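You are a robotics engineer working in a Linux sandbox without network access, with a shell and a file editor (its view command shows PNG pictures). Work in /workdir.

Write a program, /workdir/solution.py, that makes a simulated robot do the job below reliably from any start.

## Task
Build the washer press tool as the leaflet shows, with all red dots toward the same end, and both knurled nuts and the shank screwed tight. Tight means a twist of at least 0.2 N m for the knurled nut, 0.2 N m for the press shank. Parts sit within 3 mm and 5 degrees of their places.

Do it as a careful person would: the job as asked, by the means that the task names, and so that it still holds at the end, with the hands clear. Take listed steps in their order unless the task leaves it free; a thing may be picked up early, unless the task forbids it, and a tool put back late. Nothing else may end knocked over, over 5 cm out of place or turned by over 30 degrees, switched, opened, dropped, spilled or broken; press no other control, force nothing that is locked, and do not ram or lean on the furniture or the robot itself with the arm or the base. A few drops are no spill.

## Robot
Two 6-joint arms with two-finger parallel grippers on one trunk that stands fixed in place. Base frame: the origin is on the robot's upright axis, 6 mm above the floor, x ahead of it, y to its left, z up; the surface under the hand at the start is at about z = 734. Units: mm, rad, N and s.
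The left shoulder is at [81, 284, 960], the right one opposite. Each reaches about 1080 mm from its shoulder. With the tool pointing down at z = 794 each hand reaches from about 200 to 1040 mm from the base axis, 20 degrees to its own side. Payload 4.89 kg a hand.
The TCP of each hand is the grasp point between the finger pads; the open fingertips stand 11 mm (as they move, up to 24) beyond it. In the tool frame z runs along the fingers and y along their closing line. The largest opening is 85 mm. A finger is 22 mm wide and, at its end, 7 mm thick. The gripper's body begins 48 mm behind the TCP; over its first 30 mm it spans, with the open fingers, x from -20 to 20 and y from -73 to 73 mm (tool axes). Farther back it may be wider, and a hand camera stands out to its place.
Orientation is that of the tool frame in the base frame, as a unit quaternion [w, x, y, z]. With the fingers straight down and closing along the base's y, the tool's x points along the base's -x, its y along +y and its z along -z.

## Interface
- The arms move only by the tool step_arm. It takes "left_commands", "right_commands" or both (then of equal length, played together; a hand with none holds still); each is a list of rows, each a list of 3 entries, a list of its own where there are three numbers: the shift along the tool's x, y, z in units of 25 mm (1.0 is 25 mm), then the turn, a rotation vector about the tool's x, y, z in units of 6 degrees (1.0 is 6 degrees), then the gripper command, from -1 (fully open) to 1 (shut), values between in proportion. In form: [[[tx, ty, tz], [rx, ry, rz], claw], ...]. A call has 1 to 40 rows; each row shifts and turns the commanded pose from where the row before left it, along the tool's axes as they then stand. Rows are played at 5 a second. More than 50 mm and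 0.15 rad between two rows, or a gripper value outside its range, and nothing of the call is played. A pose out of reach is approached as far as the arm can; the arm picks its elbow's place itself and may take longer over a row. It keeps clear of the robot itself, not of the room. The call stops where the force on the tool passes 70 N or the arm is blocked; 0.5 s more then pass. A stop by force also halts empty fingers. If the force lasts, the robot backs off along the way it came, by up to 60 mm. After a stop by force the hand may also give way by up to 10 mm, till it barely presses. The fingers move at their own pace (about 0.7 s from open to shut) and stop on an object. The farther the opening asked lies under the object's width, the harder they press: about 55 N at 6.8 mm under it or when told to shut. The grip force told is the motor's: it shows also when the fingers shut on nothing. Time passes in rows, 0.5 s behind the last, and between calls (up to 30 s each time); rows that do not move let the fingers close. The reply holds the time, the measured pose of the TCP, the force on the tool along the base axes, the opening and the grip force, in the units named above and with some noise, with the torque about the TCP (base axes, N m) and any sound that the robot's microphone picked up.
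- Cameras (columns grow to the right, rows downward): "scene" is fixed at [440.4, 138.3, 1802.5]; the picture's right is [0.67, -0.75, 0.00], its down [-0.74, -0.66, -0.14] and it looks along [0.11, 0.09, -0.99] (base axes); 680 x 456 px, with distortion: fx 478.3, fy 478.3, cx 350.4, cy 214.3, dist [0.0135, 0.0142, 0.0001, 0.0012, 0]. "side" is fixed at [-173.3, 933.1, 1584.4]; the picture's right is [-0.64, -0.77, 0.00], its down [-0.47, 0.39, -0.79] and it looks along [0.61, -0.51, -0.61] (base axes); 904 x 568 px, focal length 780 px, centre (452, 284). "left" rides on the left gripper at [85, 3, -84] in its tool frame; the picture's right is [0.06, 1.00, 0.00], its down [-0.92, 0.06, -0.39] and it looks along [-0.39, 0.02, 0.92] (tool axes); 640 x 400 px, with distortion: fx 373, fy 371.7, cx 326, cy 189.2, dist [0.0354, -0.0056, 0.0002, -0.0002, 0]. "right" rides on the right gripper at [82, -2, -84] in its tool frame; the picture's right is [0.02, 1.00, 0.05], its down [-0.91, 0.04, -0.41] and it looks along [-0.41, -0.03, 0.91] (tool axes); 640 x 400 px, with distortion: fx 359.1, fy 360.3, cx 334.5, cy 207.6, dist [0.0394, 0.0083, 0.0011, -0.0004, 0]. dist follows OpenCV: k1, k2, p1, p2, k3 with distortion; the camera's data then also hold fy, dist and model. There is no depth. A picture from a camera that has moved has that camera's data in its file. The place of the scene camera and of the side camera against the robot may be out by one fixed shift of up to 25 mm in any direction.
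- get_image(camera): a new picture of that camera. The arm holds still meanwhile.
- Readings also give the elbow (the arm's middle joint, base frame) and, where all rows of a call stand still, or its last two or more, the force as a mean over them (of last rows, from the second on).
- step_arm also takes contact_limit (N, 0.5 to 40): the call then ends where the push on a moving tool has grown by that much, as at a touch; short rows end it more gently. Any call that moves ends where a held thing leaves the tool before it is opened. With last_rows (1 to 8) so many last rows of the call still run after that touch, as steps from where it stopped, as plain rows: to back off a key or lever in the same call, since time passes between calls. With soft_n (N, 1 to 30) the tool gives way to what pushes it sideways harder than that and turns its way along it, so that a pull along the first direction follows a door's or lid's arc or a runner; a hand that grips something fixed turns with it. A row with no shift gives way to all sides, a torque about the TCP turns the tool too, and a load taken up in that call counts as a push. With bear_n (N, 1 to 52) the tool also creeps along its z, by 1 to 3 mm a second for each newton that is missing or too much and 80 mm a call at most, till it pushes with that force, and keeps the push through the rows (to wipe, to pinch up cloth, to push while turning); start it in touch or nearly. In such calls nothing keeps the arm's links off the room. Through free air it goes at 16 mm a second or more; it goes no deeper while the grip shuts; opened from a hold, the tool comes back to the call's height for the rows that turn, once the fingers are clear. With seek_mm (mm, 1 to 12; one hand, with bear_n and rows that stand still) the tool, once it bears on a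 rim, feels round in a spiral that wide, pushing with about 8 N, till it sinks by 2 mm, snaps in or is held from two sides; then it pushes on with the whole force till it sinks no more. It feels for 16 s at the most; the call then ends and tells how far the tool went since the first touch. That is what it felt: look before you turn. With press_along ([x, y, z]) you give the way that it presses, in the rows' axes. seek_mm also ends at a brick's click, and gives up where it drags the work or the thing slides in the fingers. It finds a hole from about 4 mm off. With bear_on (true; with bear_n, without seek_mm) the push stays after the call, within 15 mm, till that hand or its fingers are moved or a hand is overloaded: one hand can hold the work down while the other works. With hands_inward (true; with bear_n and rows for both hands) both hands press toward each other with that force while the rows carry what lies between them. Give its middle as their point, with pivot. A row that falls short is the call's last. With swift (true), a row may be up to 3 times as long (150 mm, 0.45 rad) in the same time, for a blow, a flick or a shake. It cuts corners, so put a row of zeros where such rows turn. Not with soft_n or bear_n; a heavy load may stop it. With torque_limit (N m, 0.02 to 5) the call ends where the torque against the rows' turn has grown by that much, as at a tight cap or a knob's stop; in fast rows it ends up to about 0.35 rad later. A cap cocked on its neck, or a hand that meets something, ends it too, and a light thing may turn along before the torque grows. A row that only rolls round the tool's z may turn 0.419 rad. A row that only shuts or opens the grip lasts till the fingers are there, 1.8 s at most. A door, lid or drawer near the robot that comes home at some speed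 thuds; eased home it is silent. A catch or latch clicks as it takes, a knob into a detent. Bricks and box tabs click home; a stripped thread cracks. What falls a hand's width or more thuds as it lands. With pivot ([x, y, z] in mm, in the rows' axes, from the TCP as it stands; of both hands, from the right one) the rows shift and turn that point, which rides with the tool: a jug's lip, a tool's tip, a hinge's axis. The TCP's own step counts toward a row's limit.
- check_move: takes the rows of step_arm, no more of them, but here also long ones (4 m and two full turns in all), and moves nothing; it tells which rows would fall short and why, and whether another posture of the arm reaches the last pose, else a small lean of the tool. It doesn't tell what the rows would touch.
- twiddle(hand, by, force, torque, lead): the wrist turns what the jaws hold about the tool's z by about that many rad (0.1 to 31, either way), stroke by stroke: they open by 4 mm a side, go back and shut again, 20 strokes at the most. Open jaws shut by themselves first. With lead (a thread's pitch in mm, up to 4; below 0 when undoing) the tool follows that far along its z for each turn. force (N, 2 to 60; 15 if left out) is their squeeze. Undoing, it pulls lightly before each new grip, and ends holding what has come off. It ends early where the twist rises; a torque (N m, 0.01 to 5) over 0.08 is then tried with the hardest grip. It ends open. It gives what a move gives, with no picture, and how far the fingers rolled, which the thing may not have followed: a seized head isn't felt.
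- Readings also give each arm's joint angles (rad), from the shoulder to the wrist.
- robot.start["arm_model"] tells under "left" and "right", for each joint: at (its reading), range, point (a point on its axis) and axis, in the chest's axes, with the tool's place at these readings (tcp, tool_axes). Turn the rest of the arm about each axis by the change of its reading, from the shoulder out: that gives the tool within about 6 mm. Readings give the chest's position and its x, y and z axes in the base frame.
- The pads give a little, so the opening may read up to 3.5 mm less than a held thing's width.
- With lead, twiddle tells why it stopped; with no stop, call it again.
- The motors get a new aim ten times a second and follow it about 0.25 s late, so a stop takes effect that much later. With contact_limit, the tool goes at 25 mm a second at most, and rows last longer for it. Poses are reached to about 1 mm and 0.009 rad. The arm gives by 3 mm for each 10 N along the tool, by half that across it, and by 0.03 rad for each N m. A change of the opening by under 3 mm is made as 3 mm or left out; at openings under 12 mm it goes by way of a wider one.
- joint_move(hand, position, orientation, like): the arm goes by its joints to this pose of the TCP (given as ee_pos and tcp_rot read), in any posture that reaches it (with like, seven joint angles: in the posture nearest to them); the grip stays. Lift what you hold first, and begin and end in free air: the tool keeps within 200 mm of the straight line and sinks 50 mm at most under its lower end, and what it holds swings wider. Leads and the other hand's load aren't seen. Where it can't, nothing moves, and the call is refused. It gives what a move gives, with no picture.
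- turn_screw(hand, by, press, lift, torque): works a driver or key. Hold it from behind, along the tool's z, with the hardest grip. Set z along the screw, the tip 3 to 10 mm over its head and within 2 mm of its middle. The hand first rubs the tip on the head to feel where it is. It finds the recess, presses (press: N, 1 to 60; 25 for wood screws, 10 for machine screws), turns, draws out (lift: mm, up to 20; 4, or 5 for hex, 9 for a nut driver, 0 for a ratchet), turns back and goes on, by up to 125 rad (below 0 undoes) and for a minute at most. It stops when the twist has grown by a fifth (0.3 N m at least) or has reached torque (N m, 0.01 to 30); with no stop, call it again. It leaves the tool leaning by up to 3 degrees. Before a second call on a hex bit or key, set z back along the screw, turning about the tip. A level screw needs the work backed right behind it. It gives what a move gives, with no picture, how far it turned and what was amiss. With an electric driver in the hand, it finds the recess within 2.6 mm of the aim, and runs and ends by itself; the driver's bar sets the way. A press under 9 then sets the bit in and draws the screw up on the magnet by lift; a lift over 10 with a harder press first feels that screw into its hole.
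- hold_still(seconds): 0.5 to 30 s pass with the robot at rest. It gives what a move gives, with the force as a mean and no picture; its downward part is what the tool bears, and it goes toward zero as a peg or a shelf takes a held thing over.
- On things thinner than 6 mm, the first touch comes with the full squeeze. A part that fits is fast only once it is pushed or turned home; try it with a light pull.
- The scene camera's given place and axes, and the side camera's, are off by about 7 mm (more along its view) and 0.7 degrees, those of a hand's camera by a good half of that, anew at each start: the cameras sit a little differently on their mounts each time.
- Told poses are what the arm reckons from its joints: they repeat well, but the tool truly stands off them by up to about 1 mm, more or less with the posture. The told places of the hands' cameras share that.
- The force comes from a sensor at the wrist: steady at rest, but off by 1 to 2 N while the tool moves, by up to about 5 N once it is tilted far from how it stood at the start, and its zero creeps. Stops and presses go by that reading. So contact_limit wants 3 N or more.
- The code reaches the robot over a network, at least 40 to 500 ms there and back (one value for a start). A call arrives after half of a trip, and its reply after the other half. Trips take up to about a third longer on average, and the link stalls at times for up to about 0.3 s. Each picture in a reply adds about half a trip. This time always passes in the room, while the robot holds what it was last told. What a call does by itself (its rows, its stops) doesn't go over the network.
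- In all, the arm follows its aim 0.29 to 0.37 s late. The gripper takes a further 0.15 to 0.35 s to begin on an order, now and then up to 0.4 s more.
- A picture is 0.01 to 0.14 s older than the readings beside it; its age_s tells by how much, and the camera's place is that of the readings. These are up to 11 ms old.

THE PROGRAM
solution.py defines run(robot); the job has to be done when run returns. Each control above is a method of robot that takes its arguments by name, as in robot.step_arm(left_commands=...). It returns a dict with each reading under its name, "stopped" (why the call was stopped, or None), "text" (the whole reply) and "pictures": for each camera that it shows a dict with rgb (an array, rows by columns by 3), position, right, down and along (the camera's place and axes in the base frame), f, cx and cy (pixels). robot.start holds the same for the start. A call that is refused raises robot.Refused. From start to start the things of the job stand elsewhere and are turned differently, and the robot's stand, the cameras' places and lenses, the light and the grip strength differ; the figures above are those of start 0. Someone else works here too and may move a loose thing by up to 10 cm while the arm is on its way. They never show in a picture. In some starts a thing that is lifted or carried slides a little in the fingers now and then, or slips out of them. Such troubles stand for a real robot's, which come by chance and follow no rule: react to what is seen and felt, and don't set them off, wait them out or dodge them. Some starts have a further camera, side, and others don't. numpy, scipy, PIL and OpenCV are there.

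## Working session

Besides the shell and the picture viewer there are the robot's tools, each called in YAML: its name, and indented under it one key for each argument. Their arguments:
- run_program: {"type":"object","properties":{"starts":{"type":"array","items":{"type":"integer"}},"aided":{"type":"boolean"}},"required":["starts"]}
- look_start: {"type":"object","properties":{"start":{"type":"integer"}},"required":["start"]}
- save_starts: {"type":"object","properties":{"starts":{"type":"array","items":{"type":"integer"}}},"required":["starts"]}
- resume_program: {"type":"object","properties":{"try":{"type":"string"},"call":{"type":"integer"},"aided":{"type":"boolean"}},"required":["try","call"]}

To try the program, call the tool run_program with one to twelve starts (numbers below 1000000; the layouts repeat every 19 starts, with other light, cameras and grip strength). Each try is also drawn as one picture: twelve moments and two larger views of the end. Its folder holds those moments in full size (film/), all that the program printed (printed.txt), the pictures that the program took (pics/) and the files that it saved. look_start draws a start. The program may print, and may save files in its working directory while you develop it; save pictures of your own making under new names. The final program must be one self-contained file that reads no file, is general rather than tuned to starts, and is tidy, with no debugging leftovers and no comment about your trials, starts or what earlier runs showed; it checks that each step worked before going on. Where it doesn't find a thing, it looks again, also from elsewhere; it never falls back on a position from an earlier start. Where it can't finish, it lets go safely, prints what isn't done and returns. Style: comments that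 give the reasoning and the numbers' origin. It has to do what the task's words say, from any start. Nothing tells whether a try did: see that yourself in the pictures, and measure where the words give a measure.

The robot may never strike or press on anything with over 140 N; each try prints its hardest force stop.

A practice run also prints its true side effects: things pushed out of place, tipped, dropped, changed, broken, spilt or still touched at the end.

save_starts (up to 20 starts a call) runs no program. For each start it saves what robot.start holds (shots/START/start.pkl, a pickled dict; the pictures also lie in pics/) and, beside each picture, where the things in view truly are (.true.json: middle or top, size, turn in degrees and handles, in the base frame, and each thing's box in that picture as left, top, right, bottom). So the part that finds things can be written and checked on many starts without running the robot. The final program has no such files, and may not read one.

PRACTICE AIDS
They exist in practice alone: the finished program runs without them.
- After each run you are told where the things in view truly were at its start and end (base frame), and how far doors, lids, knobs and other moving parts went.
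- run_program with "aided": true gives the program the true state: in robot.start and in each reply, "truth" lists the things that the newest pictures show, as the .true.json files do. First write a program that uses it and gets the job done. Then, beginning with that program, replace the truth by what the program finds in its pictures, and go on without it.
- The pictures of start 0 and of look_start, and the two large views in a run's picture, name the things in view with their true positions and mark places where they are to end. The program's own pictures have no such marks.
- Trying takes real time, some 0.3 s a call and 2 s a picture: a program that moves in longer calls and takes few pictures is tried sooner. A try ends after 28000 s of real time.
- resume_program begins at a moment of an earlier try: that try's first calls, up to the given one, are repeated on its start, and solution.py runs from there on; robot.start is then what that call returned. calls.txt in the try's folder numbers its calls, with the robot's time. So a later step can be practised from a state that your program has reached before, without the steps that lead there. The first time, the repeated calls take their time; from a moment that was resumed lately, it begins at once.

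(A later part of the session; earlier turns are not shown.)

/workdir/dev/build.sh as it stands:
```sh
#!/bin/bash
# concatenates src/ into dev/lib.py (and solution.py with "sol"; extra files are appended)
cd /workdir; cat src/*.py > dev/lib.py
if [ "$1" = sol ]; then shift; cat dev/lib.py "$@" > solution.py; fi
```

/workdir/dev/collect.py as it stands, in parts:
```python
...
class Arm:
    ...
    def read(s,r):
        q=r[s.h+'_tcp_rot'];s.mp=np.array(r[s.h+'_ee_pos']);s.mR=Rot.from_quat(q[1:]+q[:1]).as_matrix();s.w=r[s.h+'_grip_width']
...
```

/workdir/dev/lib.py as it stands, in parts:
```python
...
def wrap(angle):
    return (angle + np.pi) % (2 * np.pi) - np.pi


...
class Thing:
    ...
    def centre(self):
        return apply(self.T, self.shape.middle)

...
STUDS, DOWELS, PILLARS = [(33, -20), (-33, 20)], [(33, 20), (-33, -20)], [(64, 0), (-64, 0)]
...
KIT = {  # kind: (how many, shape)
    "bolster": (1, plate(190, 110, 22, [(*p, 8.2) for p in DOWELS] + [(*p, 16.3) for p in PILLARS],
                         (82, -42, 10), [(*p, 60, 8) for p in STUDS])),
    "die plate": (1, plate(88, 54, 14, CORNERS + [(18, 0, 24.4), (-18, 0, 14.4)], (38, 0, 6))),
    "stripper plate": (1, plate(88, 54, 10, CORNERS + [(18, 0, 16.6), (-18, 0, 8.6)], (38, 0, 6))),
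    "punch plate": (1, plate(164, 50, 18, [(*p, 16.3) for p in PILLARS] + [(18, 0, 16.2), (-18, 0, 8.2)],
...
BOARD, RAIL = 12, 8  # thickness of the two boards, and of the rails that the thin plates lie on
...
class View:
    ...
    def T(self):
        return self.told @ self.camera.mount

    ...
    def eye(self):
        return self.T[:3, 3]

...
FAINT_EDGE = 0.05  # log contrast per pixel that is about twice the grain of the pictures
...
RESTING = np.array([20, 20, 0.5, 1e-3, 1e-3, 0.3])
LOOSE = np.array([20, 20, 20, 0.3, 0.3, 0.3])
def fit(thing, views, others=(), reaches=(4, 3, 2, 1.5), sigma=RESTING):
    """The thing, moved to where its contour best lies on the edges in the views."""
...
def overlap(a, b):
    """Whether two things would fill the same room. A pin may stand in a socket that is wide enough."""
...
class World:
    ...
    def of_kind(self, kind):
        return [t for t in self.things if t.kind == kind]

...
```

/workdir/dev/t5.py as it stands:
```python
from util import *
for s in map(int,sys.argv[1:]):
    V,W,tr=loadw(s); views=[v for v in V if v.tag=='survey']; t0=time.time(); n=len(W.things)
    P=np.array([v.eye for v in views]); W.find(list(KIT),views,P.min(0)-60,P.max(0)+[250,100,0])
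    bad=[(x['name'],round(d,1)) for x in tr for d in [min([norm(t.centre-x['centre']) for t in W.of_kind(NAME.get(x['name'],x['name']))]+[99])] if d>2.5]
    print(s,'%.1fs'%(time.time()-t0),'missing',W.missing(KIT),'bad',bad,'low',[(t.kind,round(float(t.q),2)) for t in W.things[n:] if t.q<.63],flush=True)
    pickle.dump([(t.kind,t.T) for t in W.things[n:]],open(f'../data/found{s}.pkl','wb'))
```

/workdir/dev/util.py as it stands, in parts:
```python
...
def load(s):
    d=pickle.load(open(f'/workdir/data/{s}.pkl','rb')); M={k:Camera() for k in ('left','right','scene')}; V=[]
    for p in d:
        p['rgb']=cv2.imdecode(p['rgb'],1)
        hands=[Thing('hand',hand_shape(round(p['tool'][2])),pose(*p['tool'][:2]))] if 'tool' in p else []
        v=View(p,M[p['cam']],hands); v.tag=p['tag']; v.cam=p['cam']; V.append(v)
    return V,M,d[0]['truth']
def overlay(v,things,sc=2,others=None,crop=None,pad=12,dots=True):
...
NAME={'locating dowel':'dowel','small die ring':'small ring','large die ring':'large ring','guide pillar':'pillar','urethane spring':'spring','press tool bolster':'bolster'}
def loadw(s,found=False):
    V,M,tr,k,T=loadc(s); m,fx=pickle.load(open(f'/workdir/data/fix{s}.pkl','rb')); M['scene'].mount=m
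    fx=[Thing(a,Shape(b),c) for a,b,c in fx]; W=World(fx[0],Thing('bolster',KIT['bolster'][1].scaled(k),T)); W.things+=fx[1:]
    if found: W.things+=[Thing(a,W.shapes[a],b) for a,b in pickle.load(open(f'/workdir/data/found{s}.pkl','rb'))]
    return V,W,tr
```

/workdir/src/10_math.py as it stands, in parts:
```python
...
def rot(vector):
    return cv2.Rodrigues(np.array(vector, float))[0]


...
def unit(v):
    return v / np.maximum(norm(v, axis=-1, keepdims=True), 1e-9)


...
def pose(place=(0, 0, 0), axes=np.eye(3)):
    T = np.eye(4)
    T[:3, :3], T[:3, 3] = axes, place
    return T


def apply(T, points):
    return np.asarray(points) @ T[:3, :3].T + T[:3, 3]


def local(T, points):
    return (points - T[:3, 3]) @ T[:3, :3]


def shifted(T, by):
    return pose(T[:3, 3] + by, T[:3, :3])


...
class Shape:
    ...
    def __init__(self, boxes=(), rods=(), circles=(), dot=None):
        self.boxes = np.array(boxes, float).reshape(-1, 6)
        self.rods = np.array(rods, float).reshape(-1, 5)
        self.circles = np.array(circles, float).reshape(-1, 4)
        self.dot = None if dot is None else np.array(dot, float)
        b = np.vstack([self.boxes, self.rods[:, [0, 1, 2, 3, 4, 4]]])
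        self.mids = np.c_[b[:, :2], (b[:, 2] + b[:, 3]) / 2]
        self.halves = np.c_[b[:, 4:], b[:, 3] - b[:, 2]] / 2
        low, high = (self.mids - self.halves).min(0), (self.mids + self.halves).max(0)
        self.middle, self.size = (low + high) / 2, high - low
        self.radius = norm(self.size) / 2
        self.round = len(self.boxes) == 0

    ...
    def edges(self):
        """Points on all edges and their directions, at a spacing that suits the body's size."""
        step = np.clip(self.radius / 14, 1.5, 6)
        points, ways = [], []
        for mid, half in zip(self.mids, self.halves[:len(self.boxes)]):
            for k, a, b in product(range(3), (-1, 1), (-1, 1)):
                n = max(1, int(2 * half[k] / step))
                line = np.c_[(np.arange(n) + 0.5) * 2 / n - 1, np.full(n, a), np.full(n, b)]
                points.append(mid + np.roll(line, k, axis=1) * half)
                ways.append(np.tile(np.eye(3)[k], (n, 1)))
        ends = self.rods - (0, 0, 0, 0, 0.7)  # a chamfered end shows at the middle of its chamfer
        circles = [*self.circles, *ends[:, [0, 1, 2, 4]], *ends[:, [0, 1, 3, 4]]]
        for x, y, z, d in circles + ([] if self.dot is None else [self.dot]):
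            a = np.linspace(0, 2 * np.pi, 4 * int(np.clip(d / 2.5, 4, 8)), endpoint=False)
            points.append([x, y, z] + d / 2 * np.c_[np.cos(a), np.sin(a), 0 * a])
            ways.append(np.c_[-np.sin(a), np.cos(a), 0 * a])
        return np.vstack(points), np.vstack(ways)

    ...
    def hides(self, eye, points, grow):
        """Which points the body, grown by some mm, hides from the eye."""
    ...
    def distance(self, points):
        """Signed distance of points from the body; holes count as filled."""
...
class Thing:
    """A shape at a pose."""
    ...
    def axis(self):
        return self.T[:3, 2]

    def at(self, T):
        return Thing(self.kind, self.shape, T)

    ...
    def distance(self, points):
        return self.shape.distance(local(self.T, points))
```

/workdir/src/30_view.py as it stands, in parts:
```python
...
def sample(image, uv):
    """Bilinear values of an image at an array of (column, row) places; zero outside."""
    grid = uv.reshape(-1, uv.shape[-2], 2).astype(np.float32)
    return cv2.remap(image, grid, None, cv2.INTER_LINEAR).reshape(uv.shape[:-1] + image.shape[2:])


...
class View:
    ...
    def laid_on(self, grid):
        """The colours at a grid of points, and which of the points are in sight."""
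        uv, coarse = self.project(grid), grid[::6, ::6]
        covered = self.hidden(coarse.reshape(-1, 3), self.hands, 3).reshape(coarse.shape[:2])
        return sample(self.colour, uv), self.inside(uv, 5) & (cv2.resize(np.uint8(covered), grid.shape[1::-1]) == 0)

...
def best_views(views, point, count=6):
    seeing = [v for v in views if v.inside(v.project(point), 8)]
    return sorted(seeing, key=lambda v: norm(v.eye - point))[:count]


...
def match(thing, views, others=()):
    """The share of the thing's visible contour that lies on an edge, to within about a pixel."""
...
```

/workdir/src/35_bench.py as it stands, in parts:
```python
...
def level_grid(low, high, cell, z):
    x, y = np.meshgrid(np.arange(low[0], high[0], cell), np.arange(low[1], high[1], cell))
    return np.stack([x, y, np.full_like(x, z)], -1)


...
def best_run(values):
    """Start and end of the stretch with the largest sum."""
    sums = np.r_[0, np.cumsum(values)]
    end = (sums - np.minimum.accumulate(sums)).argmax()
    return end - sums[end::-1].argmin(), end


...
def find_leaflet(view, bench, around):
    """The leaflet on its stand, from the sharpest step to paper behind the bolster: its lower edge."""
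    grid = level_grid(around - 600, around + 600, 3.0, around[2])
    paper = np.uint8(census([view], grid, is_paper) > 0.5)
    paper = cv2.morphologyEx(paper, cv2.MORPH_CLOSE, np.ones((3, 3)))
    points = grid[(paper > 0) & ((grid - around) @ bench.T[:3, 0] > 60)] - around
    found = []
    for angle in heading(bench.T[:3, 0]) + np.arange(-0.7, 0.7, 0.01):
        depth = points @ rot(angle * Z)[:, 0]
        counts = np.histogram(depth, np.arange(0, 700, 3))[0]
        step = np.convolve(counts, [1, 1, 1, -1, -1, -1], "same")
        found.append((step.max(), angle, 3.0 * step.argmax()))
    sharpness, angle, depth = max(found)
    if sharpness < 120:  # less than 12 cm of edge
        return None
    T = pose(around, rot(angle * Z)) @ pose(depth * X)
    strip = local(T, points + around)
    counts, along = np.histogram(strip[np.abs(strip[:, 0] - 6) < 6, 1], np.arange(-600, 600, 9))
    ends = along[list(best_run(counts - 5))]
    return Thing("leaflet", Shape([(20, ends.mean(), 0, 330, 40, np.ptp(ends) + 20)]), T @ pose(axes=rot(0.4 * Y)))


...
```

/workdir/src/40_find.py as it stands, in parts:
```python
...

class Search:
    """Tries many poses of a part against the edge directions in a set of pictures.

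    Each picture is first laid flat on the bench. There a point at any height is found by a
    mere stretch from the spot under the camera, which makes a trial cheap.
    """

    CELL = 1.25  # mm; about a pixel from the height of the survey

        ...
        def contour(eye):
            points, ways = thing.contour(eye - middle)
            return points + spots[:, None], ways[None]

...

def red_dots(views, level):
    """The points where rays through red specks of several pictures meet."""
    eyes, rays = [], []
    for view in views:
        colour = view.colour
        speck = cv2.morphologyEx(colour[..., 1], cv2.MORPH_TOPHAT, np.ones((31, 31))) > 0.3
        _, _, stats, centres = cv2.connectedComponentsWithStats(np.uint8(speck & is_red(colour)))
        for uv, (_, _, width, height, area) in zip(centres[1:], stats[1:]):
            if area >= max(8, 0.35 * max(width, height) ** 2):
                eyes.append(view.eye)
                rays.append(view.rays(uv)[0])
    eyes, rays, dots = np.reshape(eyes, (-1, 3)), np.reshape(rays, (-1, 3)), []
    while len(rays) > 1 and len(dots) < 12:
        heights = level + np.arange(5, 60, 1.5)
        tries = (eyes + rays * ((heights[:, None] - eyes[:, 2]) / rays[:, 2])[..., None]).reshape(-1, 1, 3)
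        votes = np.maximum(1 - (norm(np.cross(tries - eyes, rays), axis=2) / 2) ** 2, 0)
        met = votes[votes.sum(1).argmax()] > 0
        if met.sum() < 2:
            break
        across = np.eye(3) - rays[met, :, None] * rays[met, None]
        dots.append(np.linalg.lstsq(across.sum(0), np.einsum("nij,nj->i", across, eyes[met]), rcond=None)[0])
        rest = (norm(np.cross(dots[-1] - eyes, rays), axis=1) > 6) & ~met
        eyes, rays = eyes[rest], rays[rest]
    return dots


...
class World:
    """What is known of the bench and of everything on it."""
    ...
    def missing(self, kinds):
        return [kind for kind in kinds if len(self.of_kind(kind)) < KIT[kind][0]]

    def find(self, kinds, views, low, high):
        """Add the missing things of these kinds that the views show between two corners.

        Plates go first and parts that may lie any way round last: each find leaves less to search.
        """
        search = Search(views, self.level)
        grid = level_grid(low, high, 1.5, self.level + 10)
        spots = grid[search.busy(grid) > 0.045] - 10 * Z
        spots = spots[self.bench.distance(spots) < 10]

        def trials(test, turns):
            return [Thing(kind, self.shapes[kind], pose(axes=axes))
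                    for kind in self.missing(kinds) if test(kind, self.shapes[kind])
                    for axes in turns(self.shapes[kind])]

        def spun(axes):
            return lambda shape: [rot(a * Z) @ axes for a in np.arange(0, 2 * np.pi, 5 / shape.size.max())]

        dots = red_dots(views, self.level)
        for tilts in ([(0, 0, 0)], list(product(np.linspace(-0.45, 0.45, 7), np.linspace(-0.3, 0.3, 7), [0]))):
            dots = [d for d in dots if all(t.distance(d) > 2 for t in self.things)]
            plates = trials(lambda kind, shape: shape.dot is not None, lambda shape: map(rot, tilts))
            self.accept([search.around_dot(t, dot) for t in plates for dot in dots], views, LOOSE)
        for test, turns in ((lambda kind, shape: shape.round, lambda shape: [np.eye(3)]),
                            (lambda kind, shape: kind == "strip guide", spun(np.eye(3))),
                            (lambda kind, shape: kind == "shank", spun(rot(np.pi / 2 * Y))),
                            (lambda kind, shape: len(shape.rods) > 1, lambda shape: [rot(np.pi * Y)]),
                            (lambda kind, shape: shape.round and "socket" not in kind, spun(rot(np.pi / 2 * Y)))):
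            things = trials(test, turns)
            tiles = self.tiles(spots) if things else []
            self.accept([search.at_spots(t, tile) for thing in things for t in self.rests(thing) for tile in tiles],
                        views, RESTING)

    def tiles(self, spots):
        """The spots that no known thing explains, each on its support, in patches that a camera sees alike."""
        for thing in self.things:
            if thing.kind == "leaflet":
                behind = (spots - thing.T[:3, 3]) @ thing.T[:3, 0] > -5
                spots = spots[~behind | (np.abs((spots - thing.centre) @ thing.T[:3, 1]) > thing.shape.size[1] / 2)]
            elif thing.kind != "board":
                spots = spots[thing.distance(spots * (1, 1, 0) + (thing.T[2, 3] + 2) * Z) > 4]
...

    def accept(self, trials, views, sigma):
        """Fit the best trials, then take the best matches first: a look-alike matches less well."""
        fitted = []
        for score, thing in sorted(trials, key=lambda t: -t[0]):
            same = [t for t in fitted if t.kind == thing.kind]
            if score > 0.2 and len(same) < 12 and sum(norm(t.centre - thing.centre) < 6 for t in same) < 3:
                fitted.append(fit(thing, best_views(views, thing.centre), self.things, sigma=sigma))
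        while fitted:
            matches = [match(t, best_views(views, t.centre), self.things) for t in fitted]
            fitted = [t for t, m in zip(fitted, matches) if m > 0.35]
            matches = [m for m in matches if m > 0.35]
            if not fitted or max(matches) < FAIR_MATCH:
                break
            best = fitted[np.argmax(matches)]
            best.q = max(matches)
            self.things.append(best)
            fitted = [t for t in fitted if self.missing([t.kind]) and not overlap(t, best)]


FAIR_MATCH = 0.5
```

View /workdir/dev/a.jpg

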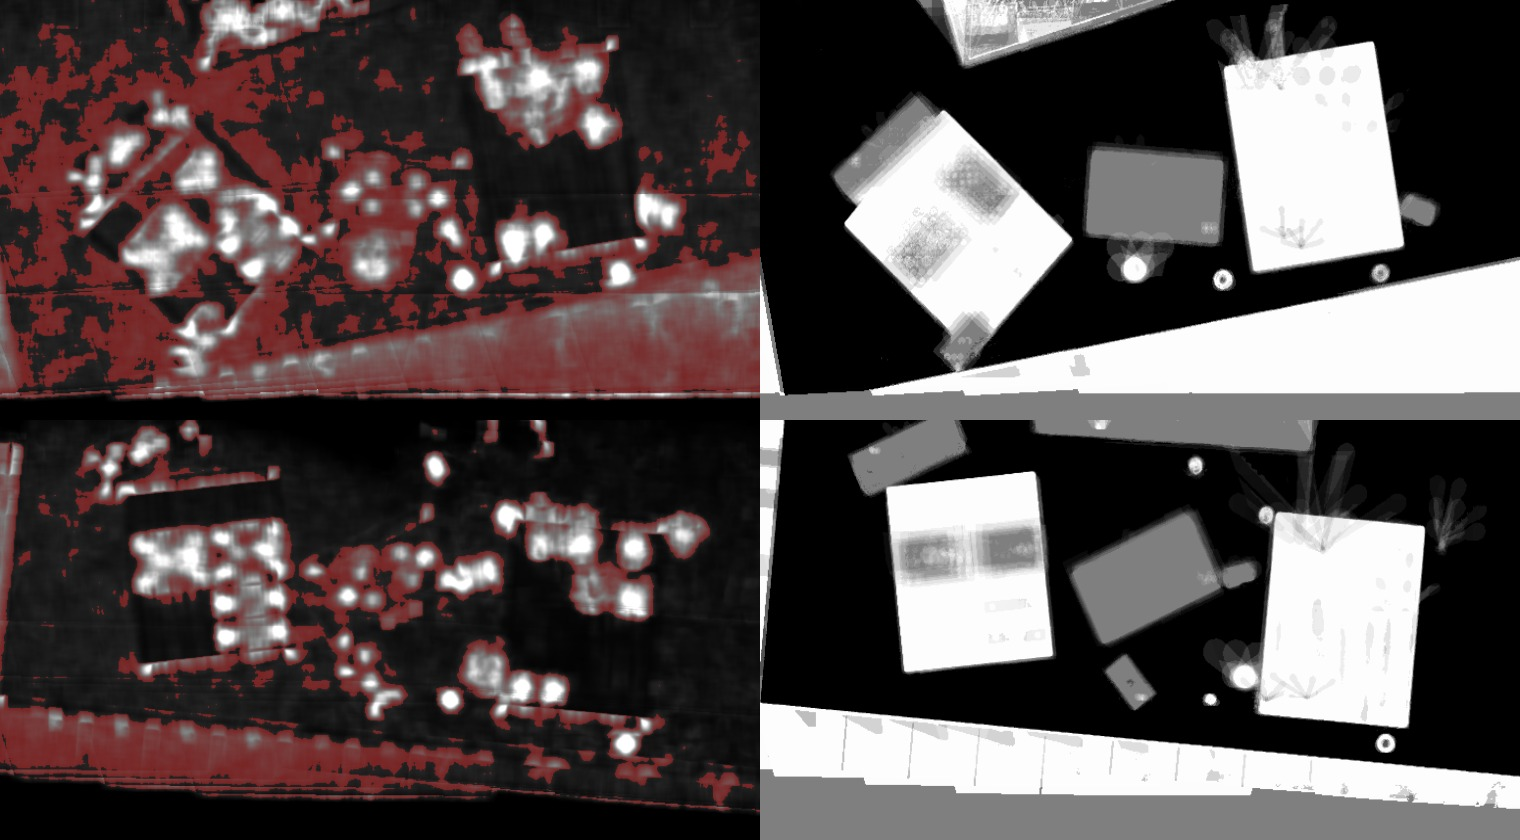

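```bash
cd /workdir && python - <<'E'
s=open('src/40_find.py').read()
a=s.index('class Search:');b=s.index('def red_dots')
s=s[:a]+'''class Sheet:
    """The edge directions of one picture, laid flat on the bench.

    There a point at any height is found by a mere stretch from the spot under the camera,
    which makes it cheap to try a part in very many poses.
    """

    CELL = 1.25  # mm; about a pixel from the height of the survey

    def __init__(self, view, level):
        self.eye, self.height = view.eye, view.eye[2] - level
        grid = level_grid(self.eye - self.height, self.eye + self.height, self.CELL, level)
        colour, seen = view.laid_on(grid)
        weight = np.float32(seen * np.maximum(1 - (norm((grid - self.eye)[..., :2], axis=2) / self.height) ** 2, 0))
        dx, dy = (cv2.Scharr(colour * np.float32([1, 1.5, 1.2]), -1, *d, scale=1 / 32) for d in ((1, 0), (0, 1)))
        xx, yy, xy = (np.einsum("ijk,ijk->ij", a, b) for a, b in ((dx, dx), (dy, dy), (dx, dy)))
        # Directions at twice their angle, so that light-to-dark and dark-to-light are the same.
        gain = weight / (xx + yy + FAINT_EDGE ** 2)
        self.field = cv2.merge([(yy - xx) * gain, -2 * xy * gain, weight])

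    def stretch(self, points):
        return self.height / np.maximum(self.eye[2] - points[..., 2:], 1) / self.CELL

    def cells(self, points):
        return np.float32((points[..., :2] - self.eye[:2]) * self.stretch(points) + self.height / self.CELL)

    def erase(self, thing):
        points, ways = thing.contour(self.eye)
        strokes = self.cells(points[:, None] + ways[:, None] * [[-0.6], [0.6]] * thing.shape.spacing)
        cv2.polylines(self.field, np.int32(strokes.round()), False, (0, 0, 0), 4)

    def busy(self):
        """Where edges run several ways, as at a corner or a rim but not in the wood's grain, and the weights."""
        ways, weight = self.field[..., :2], cv2.blur(self.field[..., 2], (17, 17))
        busy = cv2.blur(norm(ways, axis=2), (17, 17)) - norm(cv2.blur(ways, (17, 17)), axis=2)
        grain = np.median(busy[weight > 0.2] / weight[weight > 0.2])
        return cv2.merge([busy - grain * weight, weight])

    def agreement(self, cells, points, ways):
        """For rows of contour cells, how much of each follows edges, and how much of it is in sight."""
        sight = points - self.eye
        x, y = np.moveaxis(np.float32(unit(ways[..., :2] - sight[..., :2] * ways[..., 2:] / sight[..., 2:])), -1, 0)
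        values = sample(self.field, cells)
        return np.array([(values[..., 0] * (x * x - y * y) + values[..., 1] * (2 * x * y)).sum(1), values[..., 2].sum(1)])


def nearest_sheets(sheets, spot):
    patch = level_grid(spot - 15, spot + 16, 10, spot[2])
    return sorted(sheets, key=lambda s: -sample(s.field, s.cells(patch))[..., 2].sum())[:4]


def best_shift(thing, spots, sheets):
    """The best of these shifts of a thing, with its score."""
    total = np.array([[0], [5]])  # the start keeps a few lucky points from winning
    for sheet in sheets:
        points, ways = thing.contour(sheet.eye - spots.mean(0))
        some = np.linspace(0, len(points) - 1, 40).astype(int)
        points, ways = points[some] + spots.mean(0), ways[some]
        shifts = np.float32(spots - spots.mean(0))[:, None, :2]
        total = total + sheet.agreement(sheet.cells(points) + shifts * np.float32(sheet.stretch(points)), points, ways)
    scores = total[0] / total[1]
    return scores.max(), thing.at(shifted(thing.T, spots[scores.argmax()]))


def best_turn(thing, dot, sheets):
    """The best turn of a plate about its red dot, with its score."""
    own = apply(thing.T, thing.shape.dot[:3])
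    points, ways = (a[::3] for a in thing.contour(own + 5000 * Z))
    turns = Rotation.from_rotvec(np.outer(np.arange(0, -2 * np.pi, -2 / thing.shape.size[0]), Z)).as_matrix()
    points, ways = dot + (points - own) @ turns, ways @ turns
    total = np.array([[0], [5]]) + sum(s.agreement(s.cells(points), points, ways) for s in sheets)
    scores = total[0] / total[1]
    return scores.max(), thing.at(pose(dot, turns[scores.argmax()].T) @ shifted(thing.T, -own))


'''+s[b:]
a=s.index('    def find(self');b=s.index('    def accept(')
s=s[:a]+'''    def find(self, kinds, views, low, high):
        """Add the missing things of these kinds that the views show between two corners.

        Plates go first and parts that may lie any way round last: each find leaves less to search.
        """
        sheets, erased = [Sheet(view, self.level) for view in views], []
        dots = red_dots(views, self.level)
        # A plate may lean on a board's edge: 12 mm under half of its width make about 0.45 rad.
        for tilts in ([(0, 0, 0)], list(product(np.linspace(-0.45, 0.45, 7), np.linspace(-0.3, 0.3, 7), [0]))):
            dots = [d for d in dots if all(t.distance(d) > 2 for t in self.things)]
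            plates = [Thing(kind, self.shapes[kind], pose(axes=rot(tilt)))
                      for kind in self.missing(kinds) if self.shapes[kind].dot is not None for tilt in tilts]
            self.accept([best_turn(t, dot, nearest_sheets(sheets, dot)) for t in plates for dot in dots], views, LOOSE)
        rounds = [kind for kind in kinds if self.shapes[kind].round]
        for group, flip in ((rounds, 0), (["strip guide"], 0), (["shank"], 0.5), (rounds, 1), (rounds, 0.5)):
            things = [t for kind in self.missing(group) if kind in kinds for t in self.rests(kind, flip * np.pi)]
            if things:
                for thing, sheet in product(set(self.things) - set(erased), sheets):
                    sheet.erase(thing)
                erased = list(self.things)
                tiles = [(tile, nearest_sheets(sheets, tile.mean(0))) for tile in self.tiles(sheets, low, high)]
                self.accept([best_shift(t, *tile) for t in things for tile in tiles], views, RESTING)

    def tiles(self, sheets, low, high):
        """The spots on any level top with edges that nothing explains, in patches that a camera sees alike."""
        maps, tiles = [sheet.busy() for sheet in sheets], []
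        for support in [self.bench] + [t for t in self.things if not t.shape.round and t.axis[2] > 0.999]:
            spots = level_grid(low, high, 1.5, support.T[2, 3] + support.shape.boxes[0, 3])
            keep = support.distance(spots) < 5
            if not keep.any():
                continue
            part = np.ix_(keep.any(1), keep.any(0))
            total = sum(sample(m, s.cells(spots[part][::3, ::3] + 10 * Z)) for s, m in zip(sheets, maps))
            busy = cv2.resize(total[..., 0] / (total[..., 1] + 0.3), keep[part].shape[::-1])
            spots = spots[part][keep[part] & (busy > 0.1)]  # the plainest part, a spring, gives about 0.14
            for other in self.things:
                if other.kind == "leaflet":
                    spots = spots[~other.shape.hides(local(other.T, 9999 * Z), local(other.T, spots), 0)]
                elif other is not support:
                    spots = spots[other.distance(spots + 5 * Z) > (-4.5 if other.kind == "board" else 2)]
            patch = (spots // 45) @ (1, 1000, 0)
            tiles += [spots[patch == n] for n in np.unique(patch) if (patch == n).sum() > 5]
        return tiles

    def rests(self, kind, flip):
        """All ways to set a part down with one of its ends at the origin, when tipped over by this angle."""
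        shape, things = self.shapes[kind], []
        if flip and "socket" in kind or flip == np.pi and len(shape.rods) == 1:
            return things
        spins = [0] if shape.round and flip % np.pi == 0 else np.arange(
            0, (1 + shape.round) * np.pi, 5 / shape.size.max())
        end = np.zeros(3) if shape.round else shape.circles[0, :3] * (1, 1, 0)
        for spin, rail in product(spins, [0] if shape.round else [0, RAIL * self.scale]):
            axes = rot(spin * Z) @ rot(flip * Y)
            things.append(Thing(kind, shape, pose((rail - (shape.edges[0] @ axes[2]).min()) * Z - axes @ end, axes)))
        return things

'''+s[b:]
open('src/40_find.py','w').write(s)
s=open('src/10_math.py').read()
s=s.replace("        self.round = len","        self.spacing = np.clip(self.radius / 14, 1.5, 6)\n        self.round = len").replace("""        step = np.clip(self.radius / 14, 1.5, 6)
""","").replace("int(2 * half[k] / step)","int(2 * half[k] / self.spacing)")
open('src/10_math.py','w').write(s)
t=open('src/35_bench.py').read()
t=t.replace("best_run(counts - 5)","best_run(np.where(counts > 3, 1, -4))")
open('src/35_bench.py','w').write(t)
E
dev/build.sh; cd dev; timeout 200 python t6.py | awk '{printf "%s ", $(NF-2)}'; echo
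export OMP_NUM_THREADS=1; (timeout 150 python -m cProfile -s cumtime t5.py 0 2>&1 | head -28 | cut -c1-130 > o1  &  timeout 150 python t5.py 1 > o2 2>&1; wait); cat o1 o2
```

```text
452 452 452 452 452 452 443 443 452 452 452 452 452 452 452 452 452 452 443 
0 34.2s missing [] bad [] low [('pillar', 0.6)]
         21936829 function calls (21922158 primitive calls) in 34.808 seconds

   Ordered by: cumulative time

   ncalls  tottime  percall  cumtime  percall filename:lineno(function)
    379/1    0.003    0.000   34.812   34.812 {built-in method builtins.exec}
        1    0.001    0.001   34.812   34.812 t5.py:1(<module>)
        1    0.031    0.031   34.214   34.214 lib.py:723(find)
    17579    3.414    0.000   22.291    0.001 lib.py:647(best_shift)
    78801    0.244    0.000   11.550    0.000 lib.py:171(contour)
    78801    2.468    0.000   10.789    0.000 lib.py:109(contour)
        5    0.020    0.004    8.542    1.708 lib.py:780(accept)
    96761    2.866    0.000    6.120    0.000 lib.py:124(hides)
    70396    1.398    0.000    5.778    0.000 lib.py:634(agreement)
     7793    0.179    0.000    5.541    0.001 lib.py:369(outline)
   986462    5.250    0.000    5.250    0.000 {method 'reduce' of 'numpy.ufunc' objects}
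      181    0.026    0.000    4.611    0.025 lib.py:437(fit)
     4252    0.059    0.000    4.379    0.001 lib.py:407(edge_equations)
      595    0.026    0.000    3.335    0.006 lib.py:451(match)
   101299    0.170    0.000    3.044    0.000 lib.py:248(sample)
    15610    0.564    0.000    2.956    0.000 lib.py:357(hidden)
   101299    2.693    0.000    2.693    0.000 {remap}
   306377    0.923    0.000    2.141    0.000 _linalg.py:2623(norm)
     7629    0.610    0.000    1.860    0.000 lib.py:383(nearest_edges)
        3    0.058    0.019    1.756    0.585 lib.py:746(tiles)
   234477    0.101    0.000    1.754    0.000 {method 'mean' of 'numpy.ndarray' objects}
   234561    0.582    0.000    1.656    0.000 _methods.py:117(_mean)
1 26.7s missing [] bad [] low [('large punch', 0.63), ('dowel', 0.62), ('pillar', 0.62), ('pillar socket', 0.63)]
```

```bash
cd /workdir/dev; export OMP_NUM_THREADS=1; (timeout 500 python t5.py 2 4 6 8 10 12 14 16 18 > o1 2>&1 &  timeout 500 python t5.py 3 5 7 9 11 13 15 17 > o2 2>&1; wait); cat o1 o2
```

```text
2 36.3s missing ['shank'] bad [] low [('pillar', 0.59), ('large punch', 0.58)]
4 25.4s missing [] bad [] low [('dowel', 0.62), ('pillar', 0.61)]
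6 34.2s missing ['shank'] bad [] low [('pillar', 0.59), ('pillar socket', 0.61)]
8 31.0s missing ['large punch'] bad [] low [('large ring', 0.63), ('small socket', 0.62), ('pillar', 0.62), ('dowel socket', 0.62), ('pillar', 0.62), ('pillar socket', 0.62), ('nut', 0.6), ('small punch', 0.57), ('dowel socket', 0.55), ('dowel', 0.54), ('dowel', 0.53), ('pillar socket', 0.51), ('shank', 0.62)]
10 22.8s missing [] bad [] low [('small ring', 0.63), ('small socket', 0.62), ('small punch', 0.61), ('dowel socket', 0.6), ('pillar', 0.58), ('dowel', 0.58), ('dowel', 0.58), ('pillar', 0.55), ('pillar socket', 0.55), ('shank', 0.59)]
12 22.6s missing [] bad [] low []
14 22.6s missing [] bad [] low [('pillar', 0.61), ('dowel', 0.61), ('small punch', 0.6)]
16 23.3s missing ['large punch'] bad [] low [('dowel', 0.62), ('pillar', 0.6), ('dowel socket', 0.59), ('pillar', 0.59), ('dowel', 0.58), ('shank', 0.5)]
18 30.3s missing ['dowel'] bad [('locating dowel', np.float64(29.7))] low [('small punch', 0.62)]
3 27.0s missing ['nut'] bad [] low [('pillar', 0.61), ('pillar socket', 0.62), ('nut', 0.61), ('pillar', 0.61), ('dowel socket', 0.58), ('dowel', 0.58), ('large punch', 0.58), ('dowel socket', 0.57), ('dowel', 0.55), ('small punch', 0.54), ('shank', 0.61)]
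5 26.2s missing [] bad [] low [('pillar', 0.62), ('small punch', 0.6), ('pillar', 0.57), ('pillar socket', 0.6), ('shank', 0.63)]
7 22.6s missing [] bad [] low [('dowel', 0.62), ('pillar', 0.62), ('pillar socket', 0.61), ('small socket', 0.61), ('dowel', 0.61), ('dowel socket', 0.6), ('pillar', 0.54), ('pillar socket', 0.57), ('shank', 0.52)]
9 20.5s missing [] bad [] low []
11 23.7s missing ['dowel'] bad [('locating dowel', np.float64(36.2))] low [('pillar', 0.63), ('pillar', 0.62), ('dowel', 0.59)]
13 21.2s missing [] bad [] low [('small punch', 0.62), ('pillar', 0.62), ('dowel', 0.57)]
15 25.0s missing [] bad [] low [('pillar', 0.62), ('dowel socket', 0.6), ('small socket', 0.6), ('pillar', 0.6), ('shank', 0.55)]
17 24.5s missing [] bad [] low [('pillar', 0.62), ('dowel', 0.58), ('dowel', 0.58), ('pillar', 0.52), ('pillar socket', 0.58), ('shank', 0.62)]
```

```bash
cd /workdir/dev; cat > t7.py <<'E'
from util import *
ims=[]
for s in map(int,sys.argv[1:]):
    V,W,tr=loadw(s,True); views=[v for v in V if v.tag=='survey' and v.cam=='right']
    S=[Sheet(v,W.level) for v in views]
    for t in W.things:
        for x in S: x.erase(t)
    miss=W.missing(KIT)[0]
    P=np.array([v.eye for v in views]); tiles=W.tiles(S,P.min(0)-60,P.max(0)+[250,100,0])
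    c=sorted([best_shift(t,tile,nearest_sheets(S,tile.mean(0))) for tile in tiles for t in W.rests(miss,np.pi/2*(miss=='shank'))],key=lambda x:-x[0])
    t=c[0][1]
    for x in tr:
        if NAME.get(x['name'])==miss and min(norm(o.centre-x['centre']) for o in W.of_kind(miss))>3: t=t.at(pose([*x['centre'][:2],W.level+12*W.scale]))
    vs=best_views(views,t.centre); t=fit(t,vs,W.things)
    print(s,miss,len(tiles),[(round(float(a),2),b.centre.round().tolist()) for a,b in c[:3]],t.centre,'m %.2f'%match(t,vs,W.things),[o.kind for o in W.things if overlap(o,t)])
    ims+=[overlay(v,[t]+W.things,crop=250,pad=25) for v in (vs*3)[:3]]
sheet(ims,6)
E
timeout 300 python t7.py 2 6 8 16 18 11 3
```

```text
2 shank 50 [(0.32, [669.0, -449.0, 766.0]), (0.28, [668.0, -448.0, 766.0]), (0.25, [670.0, -447.0, 766.0])] [ 668.41 -447.87  765.83] m 0.45 []
6 shank 46 [(0.29, [430.0, -418.0, 764.0]), (0.27, [436.0, -419.0, 764.0]), (0.25, [445.0, -411.0, 764.0])] [ 430.62 -418.48  764.3 ] m 0.38 []
8 large punch 40 [(0.38, [902.0, -130.0, 791.0]), (0.32, [899.0, -132.0, 791.0]), (0.24, [922.0, -159.0, 791.0])] [ 905.14 -127.95  790.78] m 0.63 []
16 large punch 36 [(0.19, [1053.0, -371.0, 766.0]), (0.18, [870.0, -415.0, 766.0]), (0.17, [912.0, -356.0, 779.0])] [1053.71 -370.79  766.34] m 0.14 []
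18 dowel 40 [(0.48, [691.0, -259.0, 774.0]), (0.23, [815.0, -18.0, 785.0]), (0.23, [859.0, -252.0, 774.0])] [ 690.47 -259.36  774.06] m 0.64 []
11 dowel 44 [(0.71, [479.0, -363.0, 786.0]), (0.4, [475.0, -357.0, 786.0]), (0.3, [835.0, -62.0, 773.0])] [ 479.35 -363.9   785.55] m 0.64 []
3 nut 41 [(0.44, [862.0, -343.0, 738.0]), (0.38, [858.0, -343.0, 750.0]), (0.23, [855.0, -338.0, 750.0])] [ 862.92 -341.76  737.74] m 0.46 ['board']
```

View /workdir/dev/a.jpg

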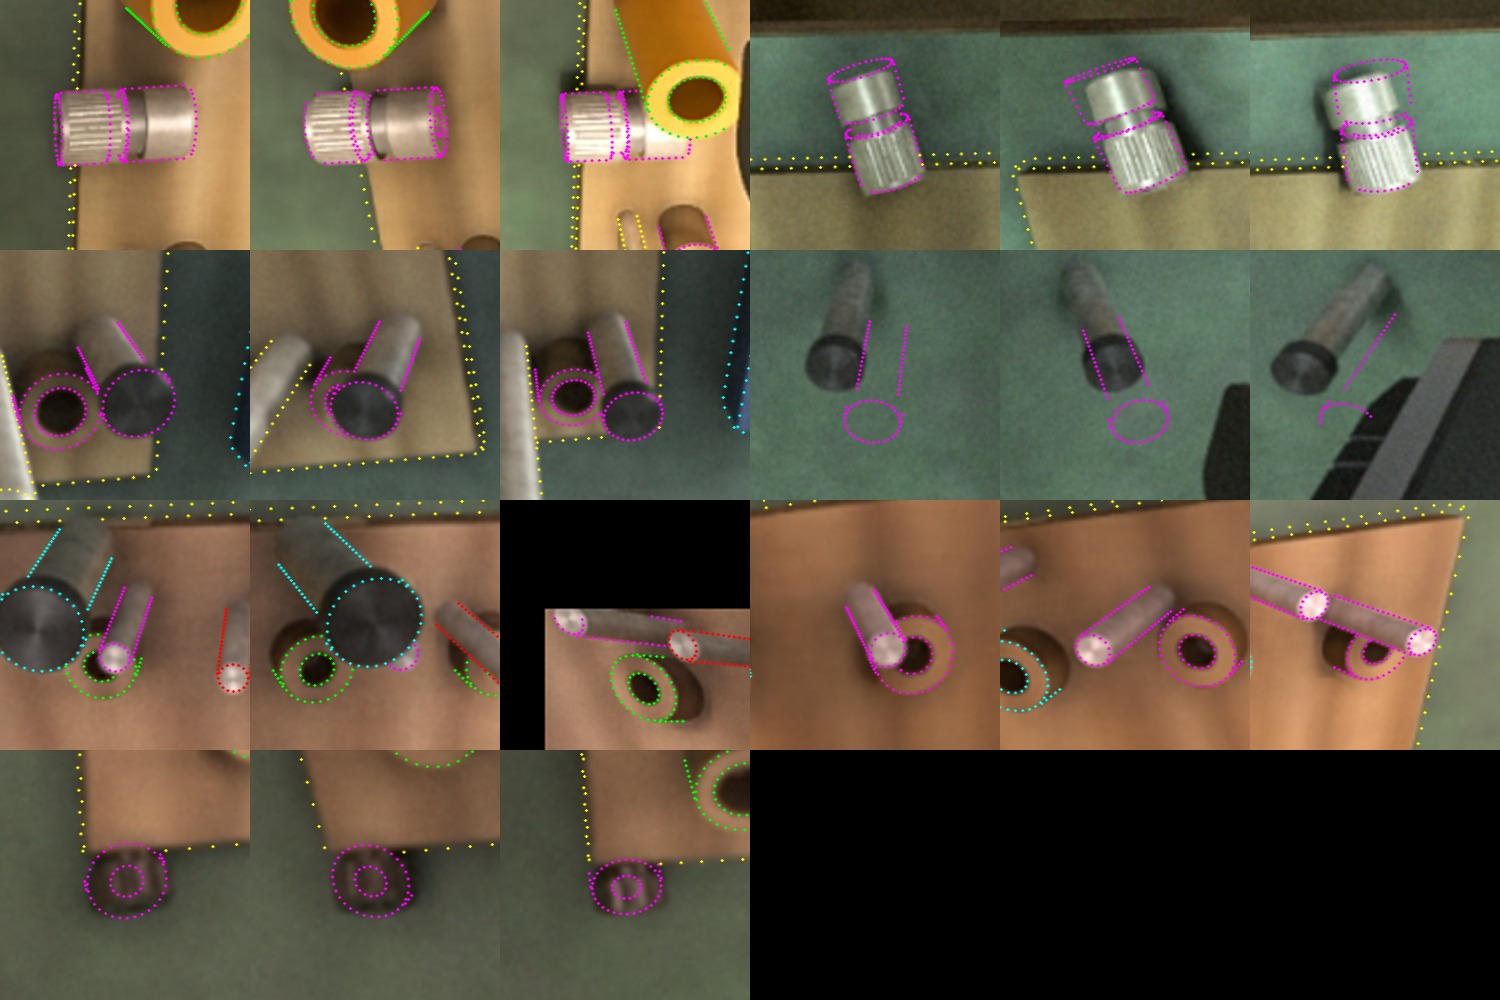

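```bash
cd /workdir && python - <<'E'
s=open('src/40_find.py').read()
a=s.index('        rounds = [kind');b=s.index('    def accept(')
s=s[:a]+'''        rounds = [kind for kind in kinds if self.shapes[kind].round]
        parts = [kind for kind in rounds if "socket" not in kind]
        for group, tips in ((rounds, [0]), (["strip guide"], [0]), (["shank"], [90]), (parts, [90, 180]),
                            (parts, [30, 60, 120, 150])):
            known = 0
            while known < len(self.things) and set(self.missing(group)) & set(kinds):
                known, trials = len(self.things), []
                for thing, sheet in product([t for t in self.things if t not in erased], sheets):
                    sheet.erase(thing)
                erased, maps = list(self.things), [sheet.busy() for sheet in sheets]
                for kind, tip in product(self.missing(group), tips):
                    things = self.rests(kind, np.radians(tip))
                    for tile in self.tiles(sheets, maps, low, high, 2 * things[0].centre[2]) if things else ():
                        near = nearest_sheets(sheets, tile.mean(0) + things[0].centre[2] * Z)
                        trials += [best_shift(thing, tile, near) for thing in things]
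                self.accept(trials, views, LOOSE if any(tips) else RESTING)

    def tiles(self, sheets, maps, low, high, height):
        """The spots on any level top with unexplained edges at their foot or this high above them.

        They come in patches so small that a camera sees a part alike on all spots of one.
        """
        tiles = []
        for support in [self.bench] + [t for t in self.things if not t.shape.round and t.axis[2] > 0.999]:
            spots = level_grid(low, high, 4.5, support.T[2, 3] + support.shape.boxes[0, 3])
            totals = [sum(sample(m, s.cells(spots + z * Z)) for s, m in zip(sheets, maps)) for z in (8, height)]
            busy = np.maximum(*(t[..., 0] / (t[..., 1] + 0.3) for t in totals))
            spots = spots[(support.distance(spots) < 8) & (busy > 0.1)]  # a spring, the plainest part, gives 0.14
            for other in self.things:
                if other.kind == "leaflet":
                    spots = spots[~other.shape.hides(local(other.T, 9999 * Z), local(other.T, spots), 0)]
                elif other is not support and "socket" not in other.kind:
                    spots = spots[other.distance(spots + 5 * Z) > (-4.5 if other.kind == "board" else 0)]
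            patch, fine = (spots // 45) @ (1, 1000, 0), level_grid((-1.5, -1.5), (2, 2), 1.5, 0).reshape(-1, 1, 3)
            tiles += [(spots[patch == n] + fine).reshape(-1, 3) for n in np.unique(patch)]
        return tiles

    def rests(self, kind, tip):
        """All ways to set a part down at the origin, a long one by its end, when tipped by this angle."""
        shape, things = self.shapes[kind], []
        if tip > 2 and len(shape.rods) == 1:  # both ends are alike
            return things
        upright = shape.round and abs(np.sin(tip)) < 0.01
        spins = [0] if upright else np.arange(0, (1 + shape.round) * np.pi, 6 / shape.size.max())
        anchor = shape.middle if shape.size.max() < 50 else np.zeros(3) if shape.round else shape.circles[0, :3]
        for spin, rail in product(spins, [0] if shape.round else [0, RAIL * self.scale]):
            axes = rot(spin * Z) @ rot(tip * Y)
            place = (rail - (shape.edges[0] @ axes[2]).min()) * Z - axes @ anchor * (1, 1, 0)
            things.append(Thing(kind, shape, pose(place, axes)))
        return things

'''+s[b:]
s=s.replace("if score > 0.2 and len(same) < 12 and sum(norm(t.centre - thing.centre) < 6 for t in same) < 3:","""twins = [t for t in same if norm(t.centre - thing.centre) < 6 and t.axis @ thing.axis > 0.7]
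            if score > 0.15 and len(same) < 12 and len(twins) < 2:""").replace("FAIR_MATCH = 0.5","FAIR_MATCH = 0.48")
open('src/40_find.py','w').write(s)
E
dev/build.sh; cd dev; sed -i "s/if t.q<.63\]/if t.q<.55],'tilted',[(t.kind,round(np.degrees(np.arccos(min(1,t.axis[2])))),round(float(t.q),2)) for t in W.things[n:] if t.axis[2]<.999]/" t5.py;  export OMP_NUM_THREADS=1; (timeout 550 python t5.py 0 2 4 6 8 10 12 14 16 18 > o1 2>&1 &  timeout 550 python t5.py 1 3 5 7 9 11 13 15 17 > o2 2>&1; wait); cat o1 o2
```

```text
0 34.0s missing [] bad [] low [] tilted [('punch plate', 13, 0.83), ('shank', 92, 0.75)]
2 30.6s missing [] bad [] low [] tilted [('punch plate', 6, 0.8), ('shank', 91, 0.62)]
4 34.2s missing [] bad [] low [] tilted [('shank', 92, 0.72)]
6 81.8s missing [] bad [] low [] tilted [('punch plate', 22, 0.8), ('shank', 70, 0.57)]
8 32.1s missing [] bad [] low [('dowel socket', 0.55), ('dowel', 0.54), ('dowel', 0.53)] tilted [('shank', 92, 0.63)]
10 34.0s missing [] bad [] low [] tilted [('shank', 90, 0.59)]
12 32.2s missing [] bad [] low [] tilted [('punch plate', 7, 0.74), ('shank', 91, 0.72)]
14 32.5s missing [] bad [] low [] tilted [('backing plate', 10, 0.81), ('shank', 91, 0.69)]
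16 26.9s missing [] bad [] low [] tilted [('punch plate', 9, 0.83), ('backing plate', 12, 0.78), ('shank', 91, 0.59)]
18 36.6s missing [] bad [] low [] tilted [('shank', 90, 0.65)]
1 33.7s missing [] bad [] low [] tilted [('shank', 91, 0.66)]
3 51.2s missing ['nut'] bad [] low [('small punch', 0.54)] tilted [('shank', 91, 0.62)]
5 32.6s missing [] bad [] low [] tilted [('shank', 92, 0.66)]
7 29.3s missing [] bad [] low [('pillar', 0.54), ('shank', 0.52)] tilted [('shank', 89, 0.52)]
9 29.1s missing [] bad [] low [] tilted [('punch plate', 16, 0.8), ('shank', 93, 0.7)]
11 32.9s missing [] bad [] low [] tilted [('shank', 91, 0.71)]
13 31.2s missing [] bad [] low [] tilted [('backing plate', 15, 0.84), ('shank', 92, 0.69)]
15 35.8s missing [] bad [] low [] tilted [('shank', 92, 0.58)]
17 35.9s missing [] bad [] low [('pillar', 0.52)] tilted [('shank', 91, 0.64)]
```

```bash
cd /workdir
python - <<'E'
import pickle,numpy as np
np.set_printoptions(precision=3,suppress=True)
s=pickle.load(open('shots/0/start.pkl','rb'))
print(s.keys()); m=s['arm_model']; print(m.keys())
for h in ('left','right'):
    for k,v in m[h].items():
        if k=='joints':
            for j in v: print(j)
        else: print(k,v)
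E
cd dev; python - <<'E'
from util import *
for s in range(19):
    V,W,tr=loadw(s,True); b=W.bolster
    d=lambda p,sg:int(norm(p[:2]-[60,420*sg]))
    f=lambda P,sg:max(d(apply(b.T,np.array([*p,0])*W.scale),sg) for p in P)
    print(s,'L',d(b.centre,1),f(STUDS,1),'R',d(b.centre,-1),f(STUDS,-1),f(PILLARS+DOWELS,-1),[(t.kind,d(t.centre,1),d(t.centre,-1)) for t in W.things if t.kind in KIT and 'socket' not in t.kind and t is not b and min(d(t.centre,1),d(t.centre,-1))>870])
E
```

```text
dict_keys(['stopped', 'text', 'time', 'left_ee_pos', 'left_tcp_rot', 'left_ft_force', 'left_ft_torque', 'left_grip_width', 'left_grasp_force', 'left_joint angles', 'left_elbow', 'right_ee_pos', 'right_tcp_rot', 'right_ft_force', 'right_ft_torque', 'right_grip_width', 'right_grasp_force', 'right_joint angles', 'right_elbow', 'chest position', 'chest axes', 'pictures', 'arm_model'])
dict_keys(['left', 'right'])
at [-0.15516, 0.15935, 0.0, 1.81881, 1.97746, 1.5694, -0.15621]
range [[-2.96706, 2.96706], [-1.65806, 1.95477], [0.0, 0.0], [0.03491, 2.86234], [-1.15192, 4.76475], [-2.96706, 2.96706], [-3.05433, 3.05433]]
point [[60.0, 420.0, 0.0], [81.3, 283.7, 0.0], [81.3, 283.7, 0.0], [127.7, 423.5, 419.6], [483.3, 479.1, 264.4], [502.9, 353.6, 264.4], [601.7, 368.9, 164.3]]
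axis [[0.0, 0.0, -1.0], [-0.1545, 0.988, 0.0], [0.0, 0.0, 0.0], [-0.1545, 0.988, 0.0], [0.1545, -0.988, 0.0], [0.988, 0.1545, -0.0006], [0.0004, 0.0014, 1.0]]
slides [False, False, False, False, False, False, False]
tcp [601.6, 368.7, 22.3]
tool_axes [[-1.0, 0.001, 0.0004], [0.001, 1.0, -0.0014], [-0.0004, -0.0014, -1.0]]
at [0.35465, 0.24574, 0.0, 1.64916, 1.8949, 1.56923, 0.35413]
range [[-2.96706, 2.96706], [-1.65806, 1.95477], [0.0, 0.0], [0.03491, 2.86234], [-1.15192, 4.76475], [-2.96706, 2.96706], [-3.05433, 3.05433]]
point [[60.0, -420.0, 0.0], [12.1, -290.6, 0.0], [12.1, -290.6, 0.0], [154.5, -377.5, 412.2], [503.0, -248.5, 287.4], [458.9, -129.4, 287.4], [552.7, -94.5, 187.4]]
axis [[0.0, 0.0, 1.0], [-0.3472, 0.9378, 0.0], [0.0, 0.0, 0.0], [-0.3472, 0.9378, 0.0], [0.3472, -0.9378, 0.0], [-0.9378, -0.3472, -0.0001], [-0.0005, 0.0015, -1.0]]
slides [False, False, False, False, False, False, False]
tcp [552.6, -94.3, 45.4]
tool_axes [[-1.0, -0.0005, 0.0005], [-0.0005, 1.0, 0.0015], [-0.0005, 0.0015, -1.0]]
0 L 635 645 R 837 877 889 []
1 L 853 865 R 852 880 868 [('nut', 1028, 900), ('large ring', 1097, 900), ('large punch', 1068, 962), ('shank', 1027, 955)]
2 L 823 836 R 772 801 792 []
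3 L 720 721 R 799 834 837 []
4 L 767 787 R 834 857 854 [('spring', 1083, 902), ('small ring', 994, 922), ('large punch', 1138, 912)]
5 L 828 834 R 795 825 821 []
6 L 823 839 R 707 736 726 [('punch plate', 882, 951)]
7 L 779 786 R 887 924 928 [('shank', 926, 926)]
8 L 912 914 R 939 972 968 [('punch plate', 911, 1249), ('nut', 1206, 954), ('small ring', 1184, 874), ('large punch', 1007, 894), ('pillar', 1056, 878), ('pillar', 1040, 893)]
9 L 911 935 R 709 745 766 [('punch plate', 877, 1001)]
10 L 824 841 R 761 798 813 []
11 L 780 786 R 693 732 742 []
12 L 705 713 R 863 892 886 []
13 L 812 816 R 842 875 878 [('nut', 958, 943)]
14 L 751 752 R 889 924 924 [('nut', 889, 875), ('large punch', 907, 970), ('pillar', 943, 875)]
15 L 794 797 R 763 796 796 []
16 L 891 894 R 911 943 937 [('punch plate', 881, 1169), ('large punch', 1259, 970), ('pillar', 1089, 924), ('pillar', 1146, 922)]
17 L 924 940 R 881 903 902 [('punch plate', 986, 1227), ('nut', 1103, 1007), ('nut', 1102, 911)]
18 L 861 875 R 883 908 900 [('punch plate', 879, 1149), ('spring', 1008, 964)]
```

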